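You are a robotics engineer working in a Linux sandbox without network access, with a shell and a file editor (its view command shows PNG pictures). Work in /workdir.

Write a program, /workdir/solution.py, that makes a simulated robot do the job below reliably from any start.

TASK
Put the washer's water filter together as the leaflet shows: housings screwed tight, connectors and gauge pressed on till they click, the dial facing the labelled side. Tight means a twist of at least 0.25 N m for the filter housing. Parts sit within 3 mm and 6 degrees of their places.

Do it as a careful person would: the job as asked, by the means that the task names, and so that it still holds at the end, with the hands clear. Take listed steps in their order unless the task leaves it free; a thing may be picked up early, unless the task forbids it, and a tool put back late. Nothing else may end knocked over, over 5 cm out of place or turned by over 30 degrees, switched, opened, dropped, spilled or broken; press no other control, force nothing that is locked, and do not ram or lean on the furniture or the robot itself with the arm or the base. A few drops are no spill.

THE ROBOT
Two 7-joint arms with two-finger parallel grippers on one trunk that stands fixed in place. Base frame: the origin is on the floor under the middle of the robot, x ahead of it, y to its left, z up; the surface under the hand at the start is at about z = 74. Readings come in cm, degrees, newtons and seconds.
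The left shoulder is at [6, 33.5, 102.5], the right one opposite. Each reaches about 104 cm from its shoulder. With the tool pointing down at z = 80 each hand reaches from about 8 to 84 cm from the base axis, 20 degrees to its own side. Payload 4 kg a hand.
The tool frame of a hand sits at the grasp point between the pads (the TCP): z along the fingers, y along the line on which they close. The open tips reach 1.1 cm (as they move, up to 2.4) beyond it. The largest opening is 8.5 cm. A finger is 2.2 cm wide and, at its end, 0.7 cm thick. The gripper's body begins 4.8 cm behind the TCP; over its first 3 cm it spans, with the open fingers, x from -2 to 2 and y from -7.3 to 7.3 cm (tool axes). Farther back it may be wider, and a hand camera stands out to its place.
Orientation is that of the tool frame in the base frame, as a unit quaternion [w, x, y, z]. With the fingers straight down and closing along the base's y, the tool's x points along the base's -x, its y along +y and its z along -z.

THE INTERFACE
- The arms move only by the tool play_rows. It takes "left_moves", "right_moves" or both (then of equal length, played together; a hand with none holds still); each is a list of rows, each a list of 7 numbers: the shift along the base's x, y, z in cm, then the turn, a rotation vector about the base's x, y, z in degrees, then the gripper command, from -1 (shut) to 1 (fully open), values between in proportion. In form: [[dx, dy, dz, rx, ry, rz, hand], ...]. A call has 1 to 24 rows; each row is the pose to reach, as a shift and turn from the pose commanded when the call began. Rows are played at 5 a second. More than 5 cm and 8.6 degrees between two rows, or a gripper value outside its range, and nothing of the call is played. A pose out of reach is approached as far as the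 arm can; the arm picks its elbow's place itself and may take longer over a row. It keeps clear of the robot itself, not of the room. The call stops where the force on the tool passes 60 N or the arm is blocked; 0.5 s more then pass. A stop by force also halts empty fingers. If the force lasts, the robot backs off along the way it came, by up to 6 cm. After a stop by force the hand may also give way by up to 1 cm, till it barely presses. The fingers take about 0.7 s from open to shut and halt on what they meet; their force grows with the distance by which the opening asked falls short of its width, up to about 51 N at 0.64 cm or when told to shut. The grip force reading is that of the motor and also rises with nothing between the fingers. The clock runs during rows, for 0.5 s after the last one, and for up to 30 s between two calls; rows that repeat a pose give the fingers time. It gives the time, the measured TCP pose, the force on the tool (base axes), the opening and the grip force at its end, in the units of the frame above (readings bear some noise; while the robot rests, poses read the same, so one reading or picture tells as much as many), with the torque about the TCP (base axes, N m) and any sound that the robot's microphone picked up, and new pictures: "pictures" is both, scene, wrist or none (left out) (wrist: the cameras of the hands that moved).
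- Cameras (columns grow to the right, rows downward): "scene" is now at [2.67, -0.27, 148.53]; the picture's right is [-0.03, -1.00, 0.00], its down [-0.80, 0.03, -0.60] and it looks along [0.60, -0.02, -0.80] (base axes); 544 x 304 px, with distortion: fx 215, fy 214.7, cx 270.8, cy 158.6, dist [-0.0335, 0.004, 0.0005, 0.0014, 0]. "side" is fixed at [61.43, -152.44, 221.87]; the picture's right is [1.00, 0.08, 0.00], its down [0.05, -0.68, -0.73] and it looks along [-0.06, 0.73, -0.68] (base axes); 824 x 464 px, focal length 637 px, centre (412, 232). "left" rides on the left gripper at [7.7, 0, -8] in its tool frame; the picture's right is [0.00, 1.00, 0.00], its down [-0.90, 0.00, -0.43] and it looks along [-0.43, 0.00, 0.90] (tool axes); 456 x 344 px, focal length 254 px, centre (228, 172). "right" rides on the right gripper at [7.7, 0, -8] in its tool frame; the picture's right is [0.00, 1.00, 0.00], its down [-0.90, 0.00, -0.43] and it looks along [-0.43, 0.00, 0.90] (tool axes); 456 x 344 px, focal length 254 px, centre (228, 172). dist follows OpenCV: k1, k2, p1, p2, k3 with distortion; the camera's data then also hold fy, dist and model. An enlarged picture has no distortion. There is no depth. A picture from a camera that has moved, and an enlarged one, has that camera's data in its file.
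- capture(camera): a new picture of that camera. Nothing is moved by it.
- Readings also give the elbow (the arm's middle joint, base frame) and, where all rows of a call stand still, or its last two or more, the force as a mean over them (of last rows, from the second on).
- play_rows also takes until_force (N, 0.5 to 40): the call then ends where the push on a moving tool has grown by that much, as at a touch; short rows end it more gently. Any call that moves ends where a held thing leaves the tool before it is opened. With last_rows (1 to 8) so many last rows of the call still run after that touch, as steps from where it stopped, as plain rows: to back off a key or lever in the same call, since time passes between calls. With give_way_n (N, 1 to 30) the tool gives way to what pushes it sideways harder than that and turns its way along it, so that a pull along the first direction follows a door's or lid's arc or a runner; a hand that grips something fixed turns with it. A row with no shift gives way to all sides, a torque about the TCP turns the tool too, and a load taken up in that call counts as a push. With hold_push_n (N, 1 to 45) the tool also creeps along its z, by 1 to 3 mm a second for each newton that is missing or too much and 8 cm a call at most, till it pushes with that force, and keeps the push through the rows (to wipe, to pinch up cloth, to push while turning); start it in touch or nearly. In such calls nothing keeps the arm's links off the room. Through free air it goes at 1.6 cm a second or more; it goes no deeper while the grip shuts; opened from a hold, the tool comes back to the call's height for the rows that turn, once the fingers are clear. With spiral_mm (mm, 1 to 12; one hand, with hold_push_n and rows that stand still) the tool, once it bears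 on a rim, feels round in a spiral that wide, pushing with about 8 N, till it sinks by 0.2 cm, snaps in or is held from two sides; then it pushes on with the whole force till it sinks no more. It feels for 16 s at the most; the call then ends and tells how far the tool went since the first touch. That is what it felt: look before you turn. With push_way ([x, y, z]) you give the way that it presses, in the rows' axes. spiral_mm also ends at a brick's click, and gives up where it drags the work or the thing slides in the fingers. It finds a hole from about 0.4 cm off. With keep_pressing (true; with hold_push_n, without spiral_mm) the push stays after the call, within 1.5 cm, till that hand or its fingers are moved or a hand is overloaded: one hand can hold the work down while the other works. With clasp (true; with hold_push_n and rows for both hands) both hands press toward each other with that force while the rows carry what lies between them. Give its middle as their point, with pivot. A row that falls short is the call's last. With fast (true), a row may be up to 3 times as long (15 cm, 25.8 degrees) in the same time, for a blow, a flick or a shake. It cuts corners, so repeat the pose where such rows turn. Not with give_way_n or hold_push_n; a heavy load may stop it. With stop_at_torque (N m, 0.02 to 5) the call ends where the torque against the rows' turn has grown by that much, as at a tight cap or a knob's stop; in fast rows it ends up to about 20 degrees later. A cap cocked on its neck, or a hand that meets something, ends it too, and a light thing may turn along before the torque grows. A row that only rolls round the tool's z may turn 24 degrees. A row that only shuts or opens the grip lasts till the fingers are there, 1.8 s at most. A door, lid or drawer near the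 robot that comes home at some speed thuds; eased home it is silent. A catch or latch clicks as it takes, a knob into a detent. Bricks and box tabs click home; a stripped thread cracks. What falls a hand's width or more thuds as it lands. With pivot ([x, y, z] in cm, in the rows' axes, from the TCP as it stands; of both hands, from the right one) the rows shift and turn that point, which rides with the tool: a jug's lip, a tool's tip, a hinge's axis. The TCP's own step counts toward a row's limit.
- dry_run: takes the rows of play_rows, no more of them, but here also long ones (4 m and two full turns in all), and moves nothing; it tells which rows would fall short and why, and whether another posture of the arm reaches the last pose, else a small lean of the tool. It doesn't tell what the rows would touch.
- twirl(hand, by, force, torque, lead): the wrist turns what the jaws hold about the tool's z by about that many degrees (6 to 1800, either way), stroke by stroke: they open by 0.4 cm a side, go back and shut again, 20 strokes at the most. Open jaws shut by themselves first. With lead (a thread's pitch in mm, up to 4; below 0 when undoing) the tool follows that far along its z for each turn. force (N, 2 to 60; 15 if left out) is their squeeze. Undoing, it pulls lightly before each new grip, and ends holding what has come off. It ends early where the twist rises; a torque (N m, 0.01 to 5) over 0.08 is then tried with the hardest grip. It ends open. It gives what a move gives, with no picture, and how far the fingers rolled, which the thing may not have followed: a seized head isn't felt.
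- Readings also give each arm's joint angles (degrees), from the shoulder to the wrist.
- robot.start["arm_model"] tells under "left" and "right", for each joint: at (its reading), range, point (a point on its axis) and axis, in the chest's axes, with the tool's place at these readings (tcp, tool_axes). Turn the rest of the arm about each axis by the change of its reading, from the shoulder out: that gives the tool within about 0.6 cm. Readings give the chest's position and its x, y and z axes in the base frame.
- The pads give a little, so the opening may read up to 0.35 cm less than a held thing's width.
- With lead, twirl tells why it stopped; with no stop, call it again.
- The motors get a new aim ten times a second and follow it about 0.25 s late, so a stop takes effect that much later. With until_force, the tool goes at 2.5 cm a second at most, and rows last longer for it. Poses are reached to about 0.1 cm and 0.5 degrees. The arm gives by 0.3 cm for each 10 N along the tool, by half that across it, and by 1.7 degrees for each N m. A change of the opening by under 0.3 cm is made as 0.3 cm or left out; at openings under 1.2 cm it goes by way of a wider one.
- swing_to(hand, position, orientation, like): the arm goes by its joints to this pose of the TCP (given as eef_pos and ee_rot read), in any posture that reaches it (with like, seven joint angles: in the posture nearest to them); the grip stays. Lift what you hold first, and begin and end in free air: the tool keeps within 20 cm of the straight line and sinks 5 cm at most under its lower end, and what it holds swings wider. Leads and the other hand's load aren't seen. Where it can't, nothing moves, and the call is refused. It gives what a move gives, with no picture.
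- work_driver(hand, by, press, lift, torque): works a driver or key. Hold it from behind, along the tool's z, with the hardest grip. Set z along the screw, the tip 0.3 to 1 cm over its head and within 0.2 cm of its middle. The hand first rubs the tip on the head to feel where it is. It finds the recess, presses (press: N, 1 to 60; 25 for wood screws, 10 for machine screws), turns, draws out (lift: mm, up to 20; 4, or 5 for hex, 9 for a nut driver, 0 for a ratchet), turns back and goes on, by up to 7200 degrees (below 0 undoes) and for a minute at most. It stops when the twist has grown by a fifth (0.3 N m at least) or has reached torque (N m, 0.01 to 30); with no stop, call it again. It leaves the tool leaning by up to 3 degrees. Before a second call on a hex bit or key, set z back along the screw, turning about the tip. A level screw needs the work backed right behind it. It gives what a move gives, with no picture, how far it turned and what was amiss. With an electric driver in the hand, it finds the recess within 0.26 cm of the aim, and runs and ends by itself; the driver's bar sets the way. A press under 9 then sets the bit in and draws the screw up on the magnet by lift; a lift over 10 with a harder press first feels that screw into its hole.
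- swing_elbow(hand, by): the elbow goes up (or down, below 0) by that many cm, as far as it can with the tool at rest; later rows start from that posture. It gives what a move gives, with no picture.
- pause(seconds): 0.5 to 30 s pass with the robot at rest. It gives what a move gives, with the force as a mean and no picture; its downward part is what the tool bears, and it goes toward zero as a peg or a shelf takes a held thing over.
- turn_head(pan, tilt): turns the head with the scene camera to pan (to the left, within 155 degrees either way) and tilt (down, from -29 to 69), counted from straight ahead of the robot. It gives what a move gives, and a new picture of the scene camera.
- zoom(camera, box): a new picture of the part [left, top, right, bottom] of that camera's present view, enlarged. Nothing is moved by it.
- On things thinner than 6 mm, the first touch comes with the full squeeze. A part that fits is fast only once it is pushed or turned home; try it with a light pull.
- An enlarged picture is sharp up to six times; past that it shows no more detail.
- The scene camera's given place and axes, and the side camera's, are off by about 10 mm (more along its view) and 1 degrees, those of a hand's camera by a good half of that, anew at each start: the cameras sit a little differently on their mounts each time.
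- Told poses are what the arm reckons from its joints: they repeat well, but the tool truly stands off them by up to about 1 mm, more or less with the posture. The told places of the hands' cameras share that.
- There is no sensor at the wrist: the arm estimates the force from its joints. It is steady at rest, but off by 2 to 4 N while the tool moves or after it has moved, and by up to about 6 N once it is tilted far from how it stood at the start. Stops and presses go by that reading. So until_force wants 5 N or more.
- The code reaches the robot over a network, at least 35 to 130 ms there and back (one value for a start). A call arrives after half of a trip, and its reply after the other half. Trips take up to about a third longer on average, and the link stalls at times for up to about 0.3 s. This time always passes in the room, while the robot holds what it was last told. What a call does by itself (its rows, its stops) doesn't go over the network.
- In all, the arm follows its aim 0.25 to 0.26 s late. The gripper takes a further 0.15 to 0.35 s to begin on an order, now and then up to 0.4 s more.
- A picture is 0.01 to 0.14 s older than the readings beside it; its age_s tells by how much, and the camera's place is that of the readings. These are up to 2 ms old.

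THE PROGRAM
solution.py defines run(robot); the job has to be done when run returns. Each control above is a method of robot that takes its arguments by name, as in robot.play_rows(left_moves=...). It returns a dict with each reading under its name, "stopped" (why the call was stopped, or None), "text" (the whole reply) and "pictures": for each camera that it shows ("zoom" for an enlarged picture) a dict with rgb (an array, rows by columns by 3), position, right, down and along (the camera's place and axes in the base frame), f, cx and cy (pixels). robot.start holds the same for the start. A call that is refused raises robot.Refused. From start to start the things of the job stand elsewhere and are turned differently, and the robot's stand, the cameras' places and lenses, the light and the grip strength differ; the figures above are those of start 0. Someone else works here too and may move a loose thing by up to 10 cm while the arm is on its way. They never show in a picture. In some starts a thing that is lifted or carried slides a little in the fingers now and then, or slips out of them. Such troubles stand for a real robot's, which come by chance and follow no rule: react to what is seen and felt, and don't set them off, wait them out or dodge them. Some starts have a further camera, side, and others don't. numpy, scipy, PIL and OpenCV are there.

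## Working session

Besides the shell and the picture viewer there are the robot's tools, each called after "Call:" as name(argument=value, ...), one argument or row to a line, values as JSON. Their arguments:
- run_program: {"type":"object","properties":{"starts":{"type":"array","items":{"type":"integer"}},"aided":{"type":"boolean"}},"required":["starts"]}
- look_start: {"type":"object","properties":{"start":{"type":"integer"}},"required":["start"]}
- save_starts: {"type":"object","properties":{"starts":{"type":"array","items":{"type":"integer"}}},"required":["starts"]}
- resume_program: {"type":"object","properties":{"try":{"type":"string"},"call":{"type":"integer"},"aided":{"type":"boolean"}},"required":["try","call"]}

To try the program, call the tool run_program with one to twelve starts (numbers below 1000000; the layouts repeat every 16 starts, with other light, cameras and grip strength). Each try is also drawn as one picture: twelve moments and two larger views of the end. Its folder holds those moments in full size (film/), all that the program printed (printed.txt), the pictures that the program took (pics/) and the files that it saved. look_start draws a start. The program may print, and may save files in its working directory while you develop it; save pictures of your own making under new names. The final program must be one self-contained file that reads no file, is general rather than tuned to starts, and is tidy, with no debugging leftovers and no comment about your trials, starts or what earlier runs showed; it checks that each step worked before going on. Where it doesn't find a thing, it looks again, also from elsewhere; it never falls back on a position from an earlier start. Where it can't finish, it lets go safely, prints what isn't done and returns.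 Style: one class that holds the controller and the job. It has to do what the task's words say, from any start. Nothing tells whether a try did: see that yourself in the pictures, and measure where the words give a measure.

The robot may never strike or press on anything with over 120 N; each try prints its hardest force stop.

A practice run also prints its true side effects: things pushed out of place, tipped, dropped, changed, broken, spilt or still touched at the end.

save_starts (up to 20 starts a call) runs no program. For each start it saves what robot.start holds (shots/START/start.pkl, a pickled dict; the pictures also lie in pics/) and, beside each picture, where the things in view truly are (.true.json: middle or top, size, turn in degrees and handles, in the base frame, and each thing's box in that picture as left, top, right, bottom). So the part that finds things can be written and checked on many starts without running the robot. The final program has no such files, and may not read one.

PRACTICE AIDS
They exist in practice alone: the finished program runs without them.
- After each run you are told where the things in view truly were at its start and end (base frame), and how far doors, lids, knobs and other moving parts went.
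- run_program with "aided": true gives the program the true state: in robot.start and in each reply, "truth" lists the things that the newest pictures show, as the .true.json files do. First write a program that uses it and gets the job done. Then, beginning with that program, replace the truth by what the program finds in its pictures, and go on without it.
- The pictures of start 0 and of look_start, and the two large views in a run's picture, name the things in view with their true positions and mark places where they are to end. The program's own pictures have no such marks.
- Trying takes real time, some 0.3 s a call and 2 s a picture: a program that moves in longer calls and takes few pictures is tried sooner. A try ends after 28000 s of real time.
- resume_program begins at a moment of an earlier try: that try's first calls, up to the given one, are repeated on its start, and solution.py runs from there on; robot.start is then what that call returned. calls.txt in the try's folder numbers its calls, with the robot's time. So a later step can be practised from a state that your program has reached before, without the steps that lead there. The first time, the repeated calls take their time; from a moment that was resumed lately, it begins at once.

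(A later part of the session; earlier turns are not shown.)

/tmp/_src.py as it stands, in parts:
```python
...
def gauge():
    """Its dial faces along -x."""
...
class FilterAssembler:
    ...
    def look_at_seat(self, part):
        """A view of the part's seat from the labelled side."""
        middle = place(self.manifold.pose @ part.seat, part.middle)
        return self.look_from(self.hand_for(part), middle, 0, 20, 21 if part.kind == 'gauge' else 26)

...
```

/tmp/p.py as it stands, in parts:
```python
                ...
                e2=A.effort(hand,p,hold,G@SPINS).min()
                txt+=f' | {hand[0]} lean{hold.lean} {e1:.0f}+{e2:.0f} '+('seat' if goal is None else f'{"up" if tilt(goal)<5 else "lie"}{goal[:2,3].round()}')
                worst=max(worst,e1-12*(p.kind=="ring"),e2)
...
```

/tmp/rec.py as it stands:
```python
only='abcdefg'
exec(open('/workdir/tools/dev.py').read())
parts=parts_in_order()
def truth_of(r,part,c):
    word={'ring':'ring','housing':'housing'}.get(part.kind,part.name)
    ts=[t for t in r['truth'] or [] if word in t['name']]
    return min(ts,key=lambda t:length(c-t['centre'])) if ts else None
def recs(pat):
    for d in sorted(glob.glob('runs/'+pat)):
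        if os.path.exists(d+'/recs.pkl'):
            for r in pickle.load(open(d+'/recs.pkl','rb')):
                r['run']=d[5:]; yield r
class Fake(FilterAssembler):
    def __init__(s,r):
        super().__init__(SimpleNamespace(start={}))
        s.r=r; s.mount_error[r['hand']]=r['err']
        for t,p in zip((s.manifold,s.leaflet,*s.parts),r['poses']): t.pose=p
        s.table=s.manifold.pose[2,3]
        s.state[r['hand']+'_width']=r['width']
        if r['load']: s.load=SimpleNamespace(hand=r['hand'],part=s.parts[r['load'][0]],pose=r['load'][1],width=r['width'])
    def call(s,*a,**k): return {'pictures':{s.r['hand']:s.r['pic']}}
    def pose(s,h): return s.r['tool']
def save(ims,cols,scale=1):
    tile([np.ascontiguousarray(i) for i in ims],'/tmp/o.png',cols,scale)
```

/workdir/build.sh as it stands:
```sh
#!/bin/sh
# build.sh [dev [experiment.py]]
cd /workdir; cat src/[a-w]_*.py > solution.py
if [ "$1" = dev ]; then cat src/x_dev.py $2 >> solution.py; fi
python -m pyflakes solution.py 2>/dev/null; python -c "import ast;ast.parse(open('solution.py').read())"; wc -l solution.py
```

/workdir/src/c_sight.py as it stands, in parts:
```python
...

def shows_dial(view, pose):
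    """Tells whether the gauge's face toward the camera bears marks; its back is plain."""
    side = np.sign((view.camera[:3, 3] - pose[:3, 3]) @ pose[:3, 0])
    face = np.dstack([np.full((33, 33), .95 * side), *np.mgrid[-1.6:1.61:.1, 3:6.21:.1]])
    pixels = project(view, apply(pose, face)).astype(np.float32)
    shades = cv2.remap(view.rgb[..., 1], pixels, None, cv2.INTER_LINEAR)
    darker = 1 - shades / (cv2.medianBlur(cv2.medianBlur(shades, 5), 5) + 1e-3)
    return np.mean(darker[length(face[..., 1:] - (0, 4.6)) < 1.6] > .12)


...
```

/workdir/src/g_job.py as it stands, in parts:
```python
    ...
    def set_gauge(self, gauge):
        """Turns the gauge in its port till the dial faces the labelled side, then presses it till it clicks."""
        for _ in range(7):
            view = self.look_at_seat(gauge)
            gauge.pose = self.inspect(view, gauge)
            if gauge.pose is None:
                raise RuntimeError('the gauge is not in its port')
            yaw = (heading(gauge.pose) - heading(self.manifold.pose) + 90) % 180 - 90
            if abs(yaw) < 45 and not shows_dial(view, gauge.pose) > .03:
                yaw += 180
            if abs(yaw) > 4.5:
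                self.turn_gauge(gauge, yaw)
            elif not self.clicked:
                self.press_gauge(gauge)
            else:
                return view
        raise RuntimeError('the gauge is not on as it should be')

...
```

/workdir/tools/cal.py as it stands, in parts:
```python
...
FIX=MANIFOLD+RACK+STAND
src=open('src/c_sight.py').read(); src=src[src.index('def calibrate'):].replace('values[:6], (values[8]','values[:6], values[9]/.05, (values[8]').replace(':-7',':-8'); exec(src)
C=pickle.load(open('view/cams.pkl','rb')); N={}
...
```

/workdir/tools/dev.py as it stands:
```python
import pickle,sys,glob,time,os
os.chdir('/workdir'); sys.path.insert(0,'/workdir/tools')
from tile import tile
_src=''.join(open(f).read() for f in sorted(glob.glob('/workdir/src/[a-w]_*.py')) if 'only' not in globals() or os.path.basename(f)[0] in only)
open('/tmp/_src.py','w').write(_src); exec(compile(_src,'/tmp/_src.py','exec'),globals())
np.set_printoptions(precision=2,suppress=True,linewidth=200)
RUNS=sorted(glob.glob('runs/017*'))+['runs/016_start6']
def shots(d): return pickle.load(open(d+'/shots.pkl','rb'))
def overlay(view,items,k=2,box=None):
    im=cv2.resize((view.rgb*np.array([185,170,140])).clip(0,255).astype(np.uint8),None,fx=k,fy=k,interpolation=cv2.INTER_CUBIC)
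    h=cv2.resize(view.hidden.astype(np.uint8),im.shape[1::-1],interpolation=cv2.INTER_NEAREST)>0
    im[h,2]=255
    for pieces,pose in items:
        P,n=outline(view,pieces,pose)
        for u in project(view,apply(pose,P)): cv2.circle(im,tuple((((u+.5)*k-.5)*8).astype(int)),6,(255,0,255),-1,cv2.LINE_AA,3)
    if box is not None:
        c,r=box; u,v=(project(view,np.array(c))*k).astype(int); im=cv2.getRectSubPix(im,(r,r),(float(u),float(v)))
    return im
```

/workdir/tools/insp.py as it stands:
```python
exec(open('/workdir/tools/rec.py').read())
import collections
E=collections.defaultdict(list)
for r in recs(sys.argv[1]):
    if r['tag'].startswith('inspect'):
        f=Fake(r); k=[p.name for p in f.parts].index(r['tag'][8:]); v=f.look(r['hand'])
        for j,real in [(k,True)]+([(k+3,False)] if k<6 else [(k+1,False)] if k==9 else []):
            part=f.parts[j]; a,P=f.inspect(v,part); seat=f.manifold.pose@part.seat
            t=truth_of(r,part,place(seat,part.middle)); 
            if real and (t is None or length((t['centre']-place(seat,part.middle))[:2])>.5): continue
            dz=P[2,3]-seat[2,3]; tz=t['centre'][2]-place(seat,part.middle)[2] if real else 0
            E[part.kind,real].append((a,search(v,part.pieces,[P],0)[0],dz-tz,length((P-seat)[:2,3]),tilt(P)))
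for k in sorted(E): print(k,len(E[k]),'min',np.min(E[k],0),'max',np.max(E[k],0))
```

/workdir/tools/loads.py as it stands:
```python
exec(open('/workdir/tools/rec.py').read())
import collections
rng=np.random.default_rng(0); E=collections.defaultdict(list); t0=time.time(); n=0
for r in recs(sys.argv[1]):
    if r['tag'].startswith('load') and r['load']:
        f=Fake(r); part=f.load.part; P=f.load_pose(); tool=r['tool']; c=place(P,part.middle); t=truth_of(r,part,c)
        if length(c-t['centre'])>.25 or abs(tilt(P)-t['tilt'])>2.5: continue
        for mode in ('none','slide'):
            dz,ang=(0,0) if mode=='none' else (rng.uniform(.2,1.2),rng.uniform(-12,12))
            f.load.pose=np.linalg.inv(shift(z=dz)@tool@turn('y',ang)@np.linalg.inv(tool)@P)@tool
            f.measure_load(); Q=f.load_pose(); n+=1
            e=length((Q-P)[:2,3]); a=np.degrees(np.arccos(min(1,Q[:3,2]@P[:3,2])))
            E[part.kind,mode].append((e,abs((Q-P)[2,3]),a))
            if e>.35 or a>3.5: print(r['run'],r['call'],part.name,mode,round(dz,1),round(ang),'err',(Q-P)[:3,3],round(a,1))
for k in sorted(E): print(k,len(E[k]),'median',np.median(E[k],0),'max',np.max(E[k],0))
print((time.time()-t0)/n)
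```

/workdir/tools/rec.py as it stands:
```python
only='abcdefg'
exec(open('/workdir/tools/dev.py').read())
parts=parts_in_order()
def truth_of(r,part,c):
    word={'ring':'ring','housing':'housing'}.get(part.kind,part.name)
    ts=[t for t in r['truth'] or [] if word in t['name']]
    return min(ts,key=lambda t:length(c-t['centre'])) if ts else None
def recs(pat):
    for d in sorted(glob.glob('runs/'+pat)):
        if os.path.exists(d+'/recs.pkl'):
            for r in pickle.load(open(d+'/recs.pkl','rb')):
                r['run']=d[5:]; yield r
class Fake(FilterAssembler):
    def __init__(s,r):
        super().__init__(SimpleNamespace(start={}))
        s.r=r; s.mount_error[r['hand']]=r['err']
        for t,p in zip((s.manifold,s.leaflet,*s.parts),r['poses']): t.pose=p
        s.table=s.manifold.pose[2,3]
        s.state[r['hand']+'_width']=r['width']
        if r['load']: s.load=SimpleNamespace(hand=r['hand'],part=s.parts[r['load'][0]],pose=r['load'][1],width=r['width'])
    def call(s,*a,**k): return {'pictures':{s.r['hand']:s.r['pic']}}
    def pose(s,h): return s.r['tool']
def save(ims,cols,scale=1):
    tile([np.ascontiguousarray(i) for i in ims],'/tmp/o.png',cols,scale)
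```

```bash
cd /workdir; python - <<'E'
p='src/g_job.py'; s=open(p).read()
s=s.replace("""        for _ in range(7):
            view = self.look_at_seat(gauge)""","""        for looks in range(7):
            view = self.look_at_seat(gauge)""")
s=s.replace("            if abs(yaw) > 4.5:\n","            if abs(yaw) > 7 or not (looks or self.clicked):\n")
s=s.replace("if abs(yaw) < 45 and not shows_dial(view, gauge.pose) > .03:","if abs(yaw) < 45 and dial_marks(view, gauge.pose) < .04:")
open(p,'w').write(s)
p='src/c_sight.py'; s=open(p).read()
s=s.replace('''def shows_dial(view, pose):
    """Tells whether the gauge's face toward the camera bears marks; its back is plain."""''','''def dial_marks(view, pose):
    """The share of dark marks on the gauge's face toward the camera: a tenth on the dial, none on the back."""''')
open(p,'w').write(s)
E
sed -i 's/shows_dial/dial_marks/' src/x_dev.py; ./build.sh dev; python /tmp/p.py 0 3 2>&1 | sed 's/lean.* / /' | head -3;  sed -i 's/lean{hold.lean}/h{[h is hold for h in p.holds].index(True)}/; s/abcdef/abcdefg/' /tmp/p.py; cp /tmp/p.py tools/plans.py; python /tmp/p.py 0 1 | grep "FAIL\|ring of\|stage" | head -20
```

```text
1509 solution.py
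runs/017_start16 [56. -3.]
Traceback (most recent call last):
  File "/tmp/p.py", line 18, in <module>
  strainer           [ 68. -16.] FAIL no hand can take the strainer where it is 5.0s
```

Call:
run_program(
  starts=[0,1,2,3,4,5,6,7,9,10,13,15],
  aided=true,
)

```text
start 0: the program ran to its end; ended at 1039 s after 462 calls; force stops 0; side effects: none; picture: runs/021_start0/film.png
truly, at the start (base frame, cm): sealing ring middle [67.5, 10.7, 75.4], turned -90.0 degrees; sediment cartridge middle [72.0, -33.7, 78.0], turned 159.0 degrees; sealing ring middle [67.5, 2.0, 75.4], turned -90.0 degrees; carbon cartridge middle [78.9, -28.6, 78.0], turned -29.0 degrees; sealing ring middle [67.5, -6.7, 75.4], turned -90.0 degrees; resin cartridge middle [62.5, -31.5, 78.0], turned -56.0 degrees; mesh strainer middle [49.5, -31.3, 75.6], turned 34.0 degrees; filter housing middle [40.3, 6.8, 76.8], turned 65.0 degrees; filter housing middle [58.2, 25.2, 76.8], turned -79.0 degrees; filter housing middle [73.2, 33.5, 76.8], turned 87.0 degrees; inlet connector middle [77.0, -41.1, 75.4], turned 151.0 degrees; outlet connector middle [34.4, -26.0, 75.4], turned -124.0 degrees; pressure gauge middle [41.5, -5.4, 75.0], turned 3.0 degrees; leaflet middle [86.5, -1.4, 87.3], turned -79.0 degrees
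truly, at the end (base frame, cm): sealing ring middle [55.9, 5.3, 76.9], turned -85.0 degrees; sediment cartridge middle [56.0, 5.2, 82.3], turned 179.0 degrees; sealing ring middle [56.0, -3.0, 76.9], turned -60.0 degrees; carbon cartridge middle [56.0, -3.0, 82.3], turned 27.0 degrees; sealing ring middle [56.0, -11.1, 76.9], turned -55.0 degrees; resin cartridge middle [56.0, -11.2, 82.3], turned -14.0 degrees; mesh strainer middle [56.0, 11.7, 79.1], turned 93.0 degrees; filter housing middle [56.0, -11.2, 82.0], turned -1.0 degrees; filter housing middle [56.0, 5.2, 82.0], turned -176.0 degrees; filter housing middle [56.0, -3.0, 82.0], turned -109.0 degrees; inlet connector middle [56.0, 11.6, 80.5], turned -7.0 degrees; outlet connector middle [56.0, -17.6, 80.5], turned 167.0 degrees; pressure gauge middle [56.0, -22.2, 80.1], turned -90.0 degrees
Looking again, as stopped in row 15 (left hand): the held thing left the tool; the commanded pose is now the measured one.
Looking again, as the housing of the sediment stage slipped out of the fingers.
Looking again, as the gauge slipped out of the fingers.
The filter is put together.

start 1: the program ran to its end; ended at 960 s after 396 calls; force stops 0; side effects: none; picture: runs/021_start1/film.png
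truly, at the start (base frame, cm): sealing ring middle [67.5, 20.7, 75.4], turned -90.0 degrees; sediment cartridge middle [42.6, -33.0, 78.0], turned 127.0 degrees; sealing ring middle [67.5, 12.0, 75.4], turned -90.0 degrees; carbon cartridge middle [53.5, -21.5, 78.0], turned 104.0 degrees; sealing ring middle [67.5, 3.3, 75.4], turned -90.0 degrees; resin cartridge middle [66.1, -22.1, 78.0], turned -103.0 degrees; mesh strainer middle [61.5, -38.1, 75.6], turned -144.0 degrees; filter housing middle [40.5, 23.7, 76.8], turned 35.0 degrees; filter housing middle [47.5, 40.7, 76.8], turned 19.0 degrees; filter housing middle [69.5, 47.7, 76.8], turned -111.0 degrees; inlet connector middle [82.2, -13.3, 75.4], turned 175.0 degrees; outlet connector middle [53.2, -30.6, 75.4], turned -85.0 degrees; pressure gauge middle [35.8, -16.1, 75.0], turned -163.0 degrees
truly, at the end (base frame, cm): sealing ring middle [56.1, 15.2, 76.9], turned -109.0 degrees; sediment cartridge middle [56.0, 15.2, 82.3], turned 98.0 degrees; sealing ring middle [56.0, 6.9, 76.9], turned -115.0 degrees; carbon cartridge middle [56.0, 7.0, 82.3], turned 175.0 degrees; sealing ring middle [56.1, -1.2, 76.9], turned -91.0 degrees; resin cartridge middle [56.0, -1.2, 82.3], turned -89.0 degrees; mesh strainer middle [56.0, 21.6, 79.1], turned -143.0 degrees; filter housing middle [56.0, -1.2, 82.0], turned 103.0 degrees; filter housing middle [56.0, 7.0, 82.0], turned 68.0 degrees; filter housing middle [56.0, 15.2, 82.0], turned 106.0 degrees; inlet connector middle [56.0, 21.6, 80.5], turned 105.0 degrees; outlet connector middle [56.0, -7.6, 80.5], turned 103.0 degrees; pressure gauge middle [56.0, -12.2, 80.1], turned -90.0 degrees
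The filter is put together.

start 2: the program ran to its end; ended at 1049 s after 460 calls; force stops 0; side effects: none; picture: runs/021_start2/film.png
truly, at the start (base frame, cm): sealing ring middle [72.5, 5.7, 75.4], turned -90.0 degrees; sediment cartridge middle [75.7, -46.9, 78.0], turned -50.0 degrees; sealing ring middle [72.5, -3.0, 75.4], turned -90.0 degrees; carbon cartridge middle [62.4, -44.3, 78.0], turned 157.0 degrees; sealing ring middle [72.5, -11.7, 75.4], turned -90.0 degrees; resin cartridge middle [48.6, -19.3, 78.0], turned -104.0 degrees; mesh strainer middle [68.2, -16.2, 74.7], turned 91.0 degrees; filter housing middle [56.1, 19.5, 76.8], turned 128.0 degrees; filter housing middle [42.4, -1.8, 76.8], turned -65.0 degrees; filter housing middle [78.9, 24.6, 76.8], turned 150.0 degrees; inlet connector middle [59.9, -35.5, 75.4], turned 86.0 degrees; outlet connector middle [79.5, -17.6, 75.4], turned 86.0 degrees; pressure gauge middle [85.6, -38.9, 75.0], turned -75.0 degrees
truly, at the end (base frame, cm): sealing ring middle [61.0, 0.3, 76.9], turned -117.0 degrees; sediment cartridge middle [61.0, 0.3, 82.3], turned -30.0 degrees; sealing ring middle [61.0, -8.1, 76.9], turned -44.0 degrees; carbon cartridge middle [61.0, -8.0, 82.3], turned -179.0 degrees; sealing ring middle [61.0, -16.1, 76.9], turned -108.0 degrees; resin cartridge middle [61.0, -16.1, 82.3], turned -89.0 degrees; mesh strainer middle [61.0, 6.6, 79.1], turned -71.0 degrees; filter housing middle [61.0, -8.0, 82.0], turned -1.0 degrees; filter housing middle [61.0, -16.2, 82.0], turned -61.0 degrees; filter housing middle [61.0, 0.2, 82.0], turned 88.0 degrees; inlet connector middle [61.0, 6.6, 80.5], turned 169.0 degrees; outlet connector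 middle [61.0, -22.6, 80.5], turned -179.0 degrees; pressure gauge middle [61.0, -27.2, 80.1], turned -89.0 degrees
Looking again, as the carbon cartridge slipped out of the fingers.
The filter is put together.

start 3: the program ran to its end; ended at 1137 s after 465 calls; force stops 0; side effects: none; picture: runs/021_start3/film.png
truly, at the start (base frame, cm): sealing ring middle [67.5, 15.7, 75.4], turned -90.0 degrees; sediment cartridge middle [69.5, -37.9, 78.0], turned -32.0 degrees; sealing ring middle [67.5, 7.0, 75.4], turned -90.0 degrees; carbon cartridge middle [39.3, -21.3, 78.0], turned 112.0 degrees; sealing ring middle [67.5, -1.7, 75.4], turned -90.0 degrees; resin cartridge middle [48.3, 4.0, 78.0], turned 31.0 degrees; mesh strainer middle [42.1, -2.0, 75.6], turned -156.0 degrees; filter housing middle [70.2, 29.2, 76.8], turned -87.0 degrees; filter housing middle [46.0, 40.9, 76.8], turned -123.0 degrees; filter housing middle [40.6, 20.7, 76.8], turned 24.0 degrees; inlet connector middle [71.1, -15.8, 75.4], turned -2.0 degrees; outlet connector middle [52.7, -26.6, 75.4], turned -154.0 degrees; pressure gauge middle [75.1, 6.4, 75.0], turned 171.0 degrees
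truly, at the end (base frame, cm): sealing ring middle [56.0, 10.2, 76.9], turned -119.0 degrees; sediment cartridge middle [56.0, 10.3, 82.3], turned 56.0 degrees; sealing ring middle [55.9, 2.0, 76.9], turned -88.0 degrees; carbon cartridge middle [56.0, 2.1, 82.3], turned -37.0 degrees; sealing ring middle [56.1, -6.2, 76.9], turned -73.0 degrees; resin cartridge middle [56.0, -6.2, 82.3], turned 9.0 degrees; mesh strainer middle [56.0, 16.6, 79.1], turned -95.0 degrees; filter housing middle [56.0, 2.0, 82.0], turned 54.0 degrees; filter housing middle [56.0, 10.2, 82.0], turned 59.0 degrees; filter housing middle [56.0, -6.2, 82.0], turned 75.0 degrees; inlet connector middle [56.1, 16.6, 80.5], turned 85.0 degrees; outlet connector middle [56.1, -12.5, 80.5], turned -64.0 degrees; pressure gauge middle [56.0, -17.2, 80.1], turned -91.0 degrees
The filter is put together.

start 4: the program ran to its end; ended at 1195 s after 515 calls; force stops 0; side effects: none; picture: runs/021_start4/film.png
truly, at the start (base frame, cm): sealing ring middle [72.5, 15.7, 75.4], turned -90.0 degrees; sediment cartridge middle [53.9, -29.3, 78.0], turned -35.0 degrees; sealing ring middle [72.5, 7.0, 75.4], turned -90.0 degrees; carbon cartridge middle [58.6, -39.2, 78.0], turned -122.0 degrees; sealing ring middle [72.5, -1.7, 75.4], turned -90.0 degrees; resin cartridge middle [45.1, -6.9, 78.0], turned 66.0 degrees; mesh strainer middle [76.2, -9.9, 74.7], turned 91.0 degrees; filter housing middle [43.5, 9.1, 76.8], turned 46.0 degrees; filter housing middle [38.9, 26.9, 76.8], turned -124.0 degrees; filter housing middle [59.3, 33.0, 76.8], turned 75.0 degrees; inlet connector middle [67.4, -19.5, 75.4], turned 93.0 degrees; outlet connector middle [90.6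, -32.1, 75.4], turned -118.0 degrees; pressure gauge middle [75.5, -16.5, 75.5], turned 77.0 degrees; leaflet middle [89.5, 11.6, 87.3], turned -93.0 degrees
truly, at the end (base frame, cm): sealing ring middle [60.9, 10.1, 76.9], turned -115.0 degrees; sediment cartridge middle [61.0, 10.2, 82.3], turned -142.0 degrees; carbon cartridge middle [61.0, 2.0, 82.3], turned -33.0 degrees; sealing ring middle [61.0, -6.2, 76.9], turned -31.0 degrees; resin cartridge middle [61.0, -6.2, 82.3], turned 36.0 degrees; mesh strainer middle [61.0, 16.6, 79.1], turned -45.0 degrees; filter housing middle [61.0, -6.2, 82.0], turned 25.0 degrees; filter housing middle [61.0, 10.2, 82.0], turned 103.0 degrees; filter housing middle [61.0, 2.0, 82.0], turned 45.0 degrees; inlet connector middle [61.0, 16.6, 80.5], turned 109.0 degrees; outlet connector middle [61.0, -12.6, 80.5], turned 97.0 degrees; pressure gauge middle [61.0, -17.2, 80.1], turned -89.0 degrees
Looking again, as the strainer does not sit right.
The filter is put together.

start 5: the program ran to its end; ended at 1127 s after 447 calls; force stops 1, the hardest at 60 N; side effects: none; picture: runs/021_start5/film.png
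truly, at the start (base frame, cm): sealing ring middle [67.5, 20.7, 75.4], turned -90.0 degrees; sediment cartridge middle [42.6, -11.7, 78.0], turned -28.0 degrees; sealing ring middle [67.5, 12.0, 75.4], turned -90.0 degrees; carbon cartridge middle [62.1, -29.6, 78.0], turned -25.0 degrees; sealing ring middle [67.5, 3.3, 75.4], turned -90.0 degrees; resin cartridge middle [59.3, -21.5, 78.0], turned 100.0 degrees; mesh strainer middle [47.3, -6.1, 75.6], turned -65.0 degrees; filter housing middle [39.2, 24.8, 76.8], turned -10.0 degrees; filter housing middle [57.7, 51.5, 76.8], turned 87.0 degrees; filter housing middle [61.6, 38.0, 76.8], turned 106.0 degrees; inlet connector middle [82.5, -18.3, 75.4], turned -145.0 degrees; outlet connector middle [41.7, 3.6, 75.4], turned -90.0 degrees; pressure gauge middle [77.7, -0.2, 75.0], turned -1.0 degrees
truly, at the end (base frame, cm): sealing ring middle [56.0, 15.2, 76.9], turned -103.0 degrees; sediment cartridge middle [56.0, 15.2, 82.3], turned -14.0 degrees; sealing ring middle [55.9, 7.0, 76.9], turned -87.0 degrees; carbon cartridge middle [56.0, 7.0, 82.3], turned -40.0 degrees; sealing ring middle [56.0, -1.2, 76.9], turned -88.0 degrees; resin cartridge middle [56.0, -1.2, 82.3], turned 101.0 degrees; mesh strainer middle [56.0, 21.6, 79.1], turned -5.0 degrees; filter housing middle [56.0, -1.2, 82.0], turned 89.0 degrees; filter housing middle [56.0, 15.2, 82.0], turned 103.0 degrees; filter housing middle [56.0, 7.0, 82.0], turned -122.0 degrees; inlet connector middle [56.0, 21.6, 80.5], turned 69.0 degrees; outlet connector middle [56.1, -7.6, 80.5], turned 69.0 degrees; pressure gauge middle [56.0, -12.2, 80.1], turned -90.0 degrees
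Looking again, as the inlet connector does not click.
Looking again, as the inlet connector does not click.
The filter is put together.

start 6: the program ran to its end; ended at 1405 s after 629 calls; force stops 0; side effects: none; picture: runs/021_start6/film.png
truly, at the start (base frame, cm): sealing ring middle [67.5, 15.7, 75.4], turned -90.0 degrees; sediment cartridge middle [71.2, -41.6, 78.0], turned 176.0 degrees; sealing ring middle [67.5, 7.0, 75.4], turned -90.0 degrees; carbon cartridge middle [56.9, -41.2, 78.0], turned -164.0 degrees; sealing ring middle [67.5, -1.7, 75.4], turned -90.0 degrees; resin cartridge middle [47.1, -27.2, 78.0], turned 42.0 degrees; mesh strainer middle [64.6, -36.5, 75.6], turned 42.0 degrees; filter housing middle [43.9, 9.9, 76.8], turned -50.0 degrees; filter housing middle [59.0, 30.2, 76.8], turned 103.0 degrees; filter housing middle [77.3, 30.0, 76.8], turned 50.0 degrees; inlet connector middle [77.1, -34.4, 75.4], turned 38.0 degrees; outlet connector middle [36.5, -4.8, 75.4], turned 40.0 degrees; pressure gauge middle [58.1, -27.5, 75.0], turned 37.0 degrees
truly, at the end (base frame, cm): sealing ring middle [55.9, 10.3, 76.9], turned -108.0 degrees; sediment cartridge middle [56.0, 10.2, 82.3], turned -171.0 degrees; sealing ring middle [56.0, 2.1, 76.9], turned -67.0 degrees; carbon cartridge middle [56.0, 2.0, 82.3], turned -88.0 degrees; sealing ring middle [56.0, -6.2, 76.9], turned -58.0 degrees; resin cartridge middle [56.0, -6.1, 82.3], turned 105.0 degrees; mesh strainer middle [56.0, 16.6, 79.1], turned -95.0 degrees; filter housing middle [56.0, -6.2, 82.0], turned -78.0 degrees; filter housing middle [56.0, 2.0, 82.0], turned -169.0 degrees; filter housing middle [56.0, 10.2, 82.0],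 turned 113.0 degrees; inlet connector middle [56.1, 16.6, 80.6], turned 125.0 degrees; outlet connector middle [56.0, -12.6, 80.5], turned -173.0 degrees; pressure gauge middle [62.3, -4.9, 75.7], turned 106.0 degrees; leaflet middle [91.6, 0.8, 87.3], turned -90.0 degrees
Looking again, as the strainer does not go in.
Looking again, as the outlet connector slipped out of the fingers.
Looking again, as the gauge slipped out of the fingers.
Looking again, as no hand can take the gauge where it is.
Looking again, as no hand can take the gauge where it is.
Looking again, as no hand can take the gauge where it is.
Looking again, as no hand can take the gauge where it is.
Looking again, as no hand can take the gauge where it is.
CRASH

start 7: the program ran to its end; ended at 1106 s after 461 calls; force stops 0; side effects: none; picture: runs/021_start7/film.png
truly, at the start (base frame, cm): sealing ring middle [67.5, 20.7, 75.4], turned -90.0 degrees; sediment cartridge middle [51.5, -38.7, 78.0], turned 16.0 degrees; sealing ring middle [67.5, 12.0, 75.4], turned -90.0 degrees; carbon cartridge middle [77.1, -24.1, 78.0], turned 87.0 degrees; sealing ring middle [67.5, 3.3, 75.4], turned -90.0 degrees; resin cartridge middle [66.7, -26.3, 78.0], turned 71.0 degrees; mesh strainer middle [71.9, -19.1, 75.6], turned -89.0 degrees; filter housing middle [73.8, 32.3, 76.8], turned -19.0 degrees; filter housing middle [59.1, 37.4, 76.8], turned -168.0 degrees; filter housing middle [34.0, 22.0, 76.8], turned 93.0 degrees; inlet connector middle [39.1, -2.5, 75.4], turned 152.0 degrees; outlet connector middle [58.6, -21.1, 75.4], turned -66.0 degrees; pressure gauge middle [43.8, 5.2, 75.0], turned -107.0 degrees
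truly, at the end (base frame, cm): sealing ring middle [56.0, 15.3, 76.9], turned -120.0 degrees; sediment cartridge middle [56.0, 15.2, 82.3], turned 1.0 degrees; sealing ring middle [56.0, 7.0, 76.9], turned -78.0 degrees; carbon cartridge middle [56.0, 7.0, 82.3], turned 115.0 degrees; sealing ring middle [56.0, -1.1, 76.9], turned -91.0 degrees; resin cartridge middle [56.0, -1.1, 82.3], turned 118.0 degrees; filter housing middle [56.0, 7.0, 82.0], turned -165.0 degrees; filter housing middle [56.0, 15.2, 82.0], turned -127.0 degrees; filter housing middle [56.0, -1.2, 82.0], turned 52.0 degrees; inlet connector middle [56.1, 21.6, 80.5], turned 126.0 degrees; outlet connector middle [56.0, -7.6, 80.5], turned -13.0 degrees; pressure gauge middle [56.0, -12.2, 80.1], turned -90.0 degrees
Looking again, as stopped in row 2 (left hand): the arm was blocked (hand on something outside); the commanded pose is now the measured one.
Looking again, as the gauge is not in its port.
The filter is put together.

start 9: the program ran to its end; ended at 1195 s after 547 calls; force stops 0; side effects: none; picture: runs/021_start9/film.png
truly, at the start (base frame, cm): sealing ring middle [72.5, 5.7, 75.4], turned -90.0 degrees; sediment cartridge middle [79.6, -23.3, 78.0], turned -106.0 degrees; sealing ring middle [72.5, -3.0, 75.4], turned -90.0 degrees; carbon cartridge middle [45.5, -38.6, 78.0], turned 44.0 degrees; sealing ring middle [72.5, -11.7, 75.4], turned -90.0 degrees; resin cartridge middle [68.5, -41.9, 78.0], turned 9.0 degrees; mesh strainer middle [86.6, -49.9, 75.6], turned -128.0 degrees; filter housing middle [49.3, -5.4, 76.8], turned 109.0 degrees; filter housing middle [68.8, 20.6, 76.8], turned 50.0 degrees; filter housing middle [49.7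, 23.8, 76.8], turned -114.0 degrees; inlet connector middle [80.9, -40.1, 75.4], turned 145.0 degrees; outlet connector middle [56.5, -49.2, 75.4], turned -23.0 degrees; pressure gauge middle [45.0, -16.8, 75.0], turned 132.0 degrees
truly, at the end (base frame, cm): 
Looking again, as stopped in row 5 (right hand): the held thing left the tool; the commanded pose is now the measured one.
Looking again, as the resin cartridge slipped out of the fingers.
Looking again, as the housing of the carbon stage slipped out of the fingers.
Looking again, as the strainer slipped out of the fingers.
Looking again, as the inlet connector slipped out of the fingers.
The filter is put together.

start 10: the program ran to its end; ended at 505 s after 276 calls; force stops 0; side effects: none; picture: runs/021_start10/film.png
truly, at the start (base frame, cm): sealing ring middle [72.5, 15.7, 75.4], turned -90.0 degrees; sediment cartridge middle [79.2, -12.5, 78.0], turned 155.0 degrees; sealing ring middle [72.5, 7.0, 75.4], turned -90.0 degrees; carbon cartridge middle [69.5, -29.4, 78.0], turned -72.0 degrees; sealing ring middle [72.5, -1.7, 75.4], turned -90.0 degrees; resin cartridge middle [59.3, -25.9, 78.0], turned 159.0 degrees; mesh strainer middle [45.5, -21.0, 75.6], turned -125.0 degrees; filter housing middle [46.6, 15.5, 76.8], turned -40.0 degrees; filter housing middle [63.2, 29.3, 76.8], turned 108.0 degrees; filter housing middle [75.1, 32.1, 76.8], turned 47.0 degrees; inlet connector middle [78.6, -29.2, 75.4], turned 18.0 degrees; outlet connector middle [86.5, -34.6, 75.4], turned -1.0 degrees; pressure gauge middle [82.7, -20.8, 75.0], turned 157.0 degrees
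truly, at the end (base frame, cm): sealing ring middle [61.0, 10.3, 76.9], turned -124.0 degrees; sediment cartridge middle [67.3, 13.2, 75.9], turned 2.0 degrees; sealing ring middle [61.0, 2.0, 76.9], turned -124.0 degrees; carbon cartridge middle [61.0, 10.2, 82.3], turned -30.0 degrees; sealing ring middle [61.0, -6.3, 76.9], turned -44.0 degrees; resin cartridge middle [59.3, -25.9, 78.0], turned 159.0 degrees; mesh strainer middle [45.5, -21.0, 75.6], turned -125.0 degrees; filter housing middle [46.6, 15.5, 76.8], turned -40.0 degrees; filter housing middle [63.2, 29.3, 76.8], turned 108.0 degrees; filter housing middle [75.1, 32.1, 76.8], turned 47.0 degrees; inlet connector middle [78.6, -29.2, 75.4], turned 18.0 degrees; outlet connector middle [86.5, -34.6, 75.4], turned -1.0 degrees; pressure gauge middle [82.7, -20.8, 75.0], turned 157.0 degrees
Looking again, as the sediment cartridge slipped out of the fingers.
Looking again, as no hand can take the carbon cartridge where it is.
Looking again, as no hand can take the carbon cartridge where it is.
Looking again, as no hand can take the carbon cartridge where it is.
Stopped, as the carbon cartridge could not be fitted.
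Not fitted: carbon cartridge, resin cartridge, housing of the sediment stage, housing of the carbon stage, housing of the resin stage, strainer, inlet connector, outlet connector, gauge.

start 13: the program ran to its end; ended at 1346 s after 656 calls; force stops 0; side effects: none; picture: runs/021_start13/film.png
truly, at the start (base frame, cm): sealing ring middle [72.5, 15.7, 75.4], turned -90.0 degrees; sediment cartridge middle [42.5, -13.3, 78.0], turned -32.0 degrees; sealing ring middle [72.5, 7.0, 75.4], turned -90.0 degrees; carbon cartridge middle [59.5, -33.1, 78.0], turned 28.0 degrees; sealing ring middle [72.5, -1.7, 75.4], turned -90.0 degrees; resin cartridge middle [81.0, -5.9, 78.0], turned -82.0 degrees; mesh strainer middle [45.8, -31.2, 75.6], turned -79.0 degrees; filter housing middle [46.5, 0.5, 76.8], turned -13.0 degrees; filter housing middle [55.8, 36.9, 76.8], turned -11.0 degrees; filter housing middle [73.6, 35.5, 76.8], turned -160.0 degrees; inlet connector middle [76.7, -36.8, 75.4], turned -103.0 degrees; outlet connector middle [49.8, -13.4, 75.4], turned -81.0 degrees; pressure gauge middle [65.1, -23.5, 75.1], turned 158.0 degrees
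truly, at the end (base frame, cm): sealing ring middle [60.9, 10.2, 76.9], turned -77.0 degrees; sediment cartridge middle [61.0, 10.2, 82.3], turned 12.0 degrees; carbon cartridge middle [61.0, 2.0, 82.3], turned 75.0 degrees; sealing ring middle [60.9, -6.3, 76.9], turned -45.0 degrees; resin cartridge middle [61.0, -6.2, 82.3], turned -83.0 degrees; filter housing middle [61.0, -6.2, 82.0], turned -95.0 degrees; filter housing middle [61.0, 10.2, 82.1], turned -92.0 degrees; filter housing middle [61.0, 2.0, 82.0], turned 70.0 degrees; inlet connector middle [61.0, 16.6, 80.5], turned -2.0 degrees; outlet connector middle [61.0, -12.6, 80.5], turned -97.0 degrees; pressure gauge middle [68.3, -21.7, 75.6], turned 98.0 degrees
Looking again, as the housing of the sediment stage slipped out of the fingers.
Looking again, as the gauge is not in its port.
Looking again, as the right hand missed the gauge.
Looking again, as the right hand missed the gauge.
Stopped, as the gauge could not be fitted.
Not fitted: gauge.

start 15: the program ran to its end; ended at 1110 s after 443 calls; force stops 0; side effects: none; picture: runs/021_start15/film.png
truly, at the start (base frame, cm): sealing ring middle [72.5, 5.7, 75.4], turned -90.0 degrees; sediment cartridge middle [47.3, -21.2, 78.0], turned 47.0 degrees; sealing ring middle [72.5, -3.0, 75.4], turned -90.0 degrees; carbon cartridge middle [80.2, -40.8, 78.0], turned 121.0 degrees; sealing ring middle [72.4, -11.9, 75.4], turned -90.0 degrees; resin cartridge middle [80.1, -32.5, 78.0], turned -124.0 degrees; mesh strainer middle [54.1, -11.2, 74.7], turned -90.0 degrees; filter housing middle [67.2, 21.3, 76.8], turned -112.0 degrees; filter housing middle [41.6, 13.8, 76.8], turned 107.0 degrees; filter housing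 middle [53.8, 19.0, 76.8], turned 162.0 degrees; inlet connector middle [56.4, -52.5, 75.4], turned -96.0 degrees; outlet connector middle [40.0, -22.9, 75.4], turned 88.0 degrees; pressure gauge middle [46.1, -4.8, 75.0], turned -136.0 degrees
truly, at the end (base frame, cm): sealing ring middle [61.1, 0.2, 76.9], turned -133.0 degrees; sediment cartridge middle [61.0, 0.3, 82.3], turned 74.0 degrees; sealing ring middle [61.0, -8.1, 76.9], turned -45.0 degrees; carbon cartridge middle [61.0, -8.0, 82.3], turned -179.0 degrees; sealing ring middle [61.0, -16.1, 76.9], turned -121.0 degrees; resin cartridge middle [61.0, -16.1, 82.3], turned -78.0 degrees; mesh strainer middle [61.0, 6.6, 79.1], turned -138.0 degrees; filter housing middle [61.0, 0.2, 82.0], turned 85.0 degrees; filter housing middle [61.0, -16.2, 82.1], turned -60.0 degrees; filter housing middle [61.0, -8.0, 82.0], turned -110.0 degrees; inlet connector middle [61.0, 6.6, 80.5], turned -4.0 degrees; outlet connector middle [61.0, -22.6, 80.5], turned -106.0 degrees; pressure gauge middle [61.0, -27.2, 80.1], turned -90.0 degrees
The filter is put together.
```

```bash
cd /workdir; cp -r src /tmp/src_021; mkdir -p bak; cp -r src bak/021
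f() { cut -c1-$3 runs/021_start$1/log.txt | sed -n "/$2/,\$p" | grep -v "SWING\|  seat"; }
f 10 "PLAN sediment" 170 | head -60
```

```text
[98 t=151] PLAN sediment cartridge at [ 79.18 -12.55  77.99] tilt 0 err [-0 right hold 1 w 3.78 seat 0.8s
[101 t=153]  locate at [ 79.01 -12.49  77.99] tilt 0 err [-0.19  0.01 -0.01] true tilt 0
[104 t=159]  take w 3.76 gf 43.3 off [ 0.    0.03  0.06 -0.04 -0.43  0.18] F [0.7, -1.1, 1.5]
[106 t=162]    CALLFAIL play_rows the sediment cartridge slipped out of the fingers stopped in row 8 (right hand): the held thing left the tool; the commanded pose is now
PRINT Looking again, as the sediment cartridge slipped out of the fingers.
[112 t=173]  inspect None NONE
[122 t=179] stock: leaflet [87.64  6.   74.17] missing []
[122 t=179] PLAN sediment cartridge at [ 69.44 -29.42  77.99] tilt 0 err [   right hold 1 w 3.78 seat 0.6s
[125 t=192]  locate at [ 69.28 -29.34  77.99] tilt 0 err [  1.98 -42.54   2.09] true tilt 90
[130 t=199]  take w 3.76 gf 43.9 off [-0.01  0.04  0.01 -0.58  0.29 -0.05] F [0.1, -0.1, 0.0]
[134 t=204]  load change [-0.05 -0.1  -0.02 -0.97 -0.03  0.01] ] tilt 1 err [-6.41 -3.08  9.44] true tilt 90 agree 0.75 w 3.76
[139 t=210]  inspect (array([-0.01,  0.  ,  0.13]), np.float64(0.91)) at [60.86 10.22 82.43] tilt 1 err [-6.44 -2.98  6.53] true tilt 90
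[139 t=210] PLAN carbon cartridge at [59.17 -9.35 80.18] tilt 90 err [ -1. left hold 4 w 3.78 seat 1.3s
[145 t=227]  locate at [57.83 -0.25 80.18] tilt 90 err [ -3.17 -10.45  -2.12] true tilt 0
[145 t=227] PLAN carbon cartridge at [57.83 -0.25 80.18] tilt 90 err [ -3. right hold 6 w 3.78 seat 1.0s
[153 t=249]  locate at [67.01 13.06 75.88] tilt 90 err [ 6.01  2.86 -6.42] true tilt 0
PRINT Looking again, as no hand can take the carbon cartridge where it is.
[161 t=267]  inspect None NONE
[171 t=273] stock: leaflet [87.64  6.   74.17] missing []
[171 t=273] PLAN carbon cartridge at [59.17 -9.22 80.18] tilt 90 err [ -1. left hold 4 w 3.78 seat 0.9s
[175 t=290]  locate at [57.85 -0.41 80.18] tilt 90 err [ -3.15 -10.61  -2.12] true tilt 0
[175 t=290] PLAN carbon cartridge at [57.85 -0.41 80.18] tilt 90 err [ -3. right hold 6 w 3.78 seat 0.9s
[181 t=308]  locate at [67.01 13.06 75.88] tilt 90 err [ 6.01  2.86 -6.42] true tilt 0
PRINT Looking again, as no hand can take the carbon cartridge where it is.
[189 t=328]  inspect None NONE
[199 t=334] stock: leaflet [87.64  6.   74.17] missing []
[199 t=334] PLAN carbon cartridge at [59.16 -9.14 80.18] tilt 90 err [ -1. left hold 4 w 3.78 seat 0.9s
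[203 t=351]  locate at [57.85  0.04 80.18] tilt 90 err [ -3.15 -10.16  -2.12] true tilt 0
[203 t=351] PLAN carbon cartridge at [57.85  0.04 80.18] tilt 90 err [ -3. right hold 8 w 3.78 seat 0.9s
[210 t=371]  locate NONE
[221 t=381] stock: leaflet [87.64  6.   74.17] missing ['carbon cartridge']
[225 t=392] PLAN carbon cartridge at [ 22.04 -22.21  75.88] tilt 90 err [- left hold 16 w 3.78 [50. 35. 74.] tilt 0 2.9s
[228 t=403]  locate NONE
[239 t=412] stock: leaflet [87.64  6.   74.17] missing []
[239 t=412] PLAN carbon cartridge at [59.17 -9.06 80.18] tilt 90 err [ -1. left hold 4 w 3.78 seat 1.0s
[243 t=430]  locate at [57.89 -0.32 80.18] tilt 90 err [ -3.11 -10.52  -2.12] true tilt 0
[243 t=430] PLAN carbon cartridge at [57.89 -0.32 80.18] tilt 90 err [ -3. right hold 6 w 3.78 seat 0.9s
[249 t=448]  locate at [67.03 13.05 75.88] tilt 90 err [ 6.03  2.85 -6.42] true tilt 0
PRINT Looking again, as no hand can take the carbon cartridge where it is.
[257 t=468]  inspect None NONE
[267 t=474] stock: leaflet [87.64  6.   74.17] missing []
[267 t=474] PLAN carbon cartridge at [59.17 -9.15 80.18] tilt 90 err [ -1. left hold 4 w 3.78 seat 0.9s
[271 t=491]  locate at [57.45  0.16 80.53] tilt 72 err [ -3.55 -10.04  -1.77] true tilt 0
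PRINT Stopped, as the carbon cartridge could not be fitted.
PRINT Not fitted: carbon cartridge, resin cartridge, housing of the sediment stage, housing of the carbon stage, housing of the resin stage, strainer, inlet connector, ou
[276 t=505] end
```

```bash
cd /workdir; grep -h -B3 "CALLFAIL\|left the tool" runs/021_start*/log.txt | grep -v "SWING\|^--\|PRINT\|  seat" | grep "take w\|CALLFAIL\|left the tool\|load ch" | cut -c1-150
```

```text
[144 t=198]  take w 5.18 gf 49.3 off [-0.01  0.05 -0.02 -0.03 -0.18  0.17] F [0.6, 0.2, 2.8]
[146 t=203]    STOP row 15 (left hand): the held thing left the tool ['heard: thud'] z 90.07 F [0.6, 1.7, -3.3] T [-0.62, 0.16, 0.15] {}
[147 t=203]    CALLFAIL play_rows the housing of the sediment stage slipped out of the fingers None
[426 t=977]    CALLFAIL play_rows the gauge slipped out of the fingers stopped in row 4 (right hand): the held thing left the tool; the commanded pose
[104 t=159]  take w 3.76 gf 43.3 off [ 0.    0.03  0.06 -0.04 -0.43  0.18] F [0.7, -1.1, 1.5]
[106 t=162]    CALLFAIL play_rows the sediment cartridge slipped out of the fingers stopped in row 8 (right hand): the held thing left the tool; the c
[177 t=261]  take w 5.17 gf 39.6 off [-0.03 -0.05  0.09  0.1  -0.19 -0.05] F [0.6, 0.6, 1.3]
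[179 t=264]    CALLFAIL play_rows the housing of the sediment stage slipped out of the fingers stopped in row 5 (left hand): the held thing left the t
[135 t=210]  take w 3.67 gf 50.1 off [ 0.05  0.02  0.13  0.02  0.09 -0.16] F [-0.2, 0.2, 4.3]
[137 t=211]    CALLFAIL play_rows the carbon cartridge slipped out of the fingers stopped in row 1 (right hand): the held thing left the tool; the com
[440 t=1083]  take w 2.8 gf 50.4 off [ 0.    0.03  0.03  0.07 -0.26  0.28] F [1.0, -3.2, 0.7]
[442 t=1089]    CALLFAIL play_rows the outlet connector slipped out of the fingers stopped in row 22 (left hand): the held thing left the tool; the co
[502 t=1185]  take w 4.2 gf 50.3 off [ 0.04  0.03  0.05  0.22 -0.18  0.02] F [-2.5, -0.4, 0.2]
[505 t=1191]    CALLFAIL play_rows the gauge slipped out of the fingers stopped in row 1 (right hand): the held thing left the tool; the commanded pos
[129 t=189]  take w 3.72 gf 36.6 off [-0.03  0.03  0.04 -0.15  0.02  0.09] F [-0.3, -0.4, 1.0]
[131 t=191]    STOP row 5 (right hand): the held thing left the tool ['heard: thud'] z 91.72 F [0.0, -0.2, 0.3] T [0.02, 0.05, 0.35] {}
[132 t=192]    CALLFAIL play_rows the resin cartridge slipped out of the fingers None
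[206 t=417]  take w 5.17 gf 37.1 off [ 0.06 -0.07  0.05 -0.12 -0.31  0.18] F [-0.9, -0.1, 2.0]
[208 t=419]    CALLFAIL play_rows the housing of the carbon stage slipped out of the fingers stopped in row 4 (left hand): the held thing left the too
[313 t=797]  take w 1.36 gf 37.0 off [-0.05  0.08 -0.19 -0.14 -0.08 -0.13] F [0.9, -0.8, -1.4]
[315 t=802]    CALLFAIL play_rows the strainer slipped out of the fingers stopped in row 14 (right hand): the held thing left the tool; the commanded 
[374 t=895]  take w 2.75 gf 36.6 off [ 0.02 -0.04 -0.05 -0.07 -0.    0.02] F [-0.3, -3.9, -0.4]
[376 t=897]    CALLFAIL play_rows the inlet connector slipped out of the fingers stopped in row 4 (right hand): the held thing left the tool; the comm
```

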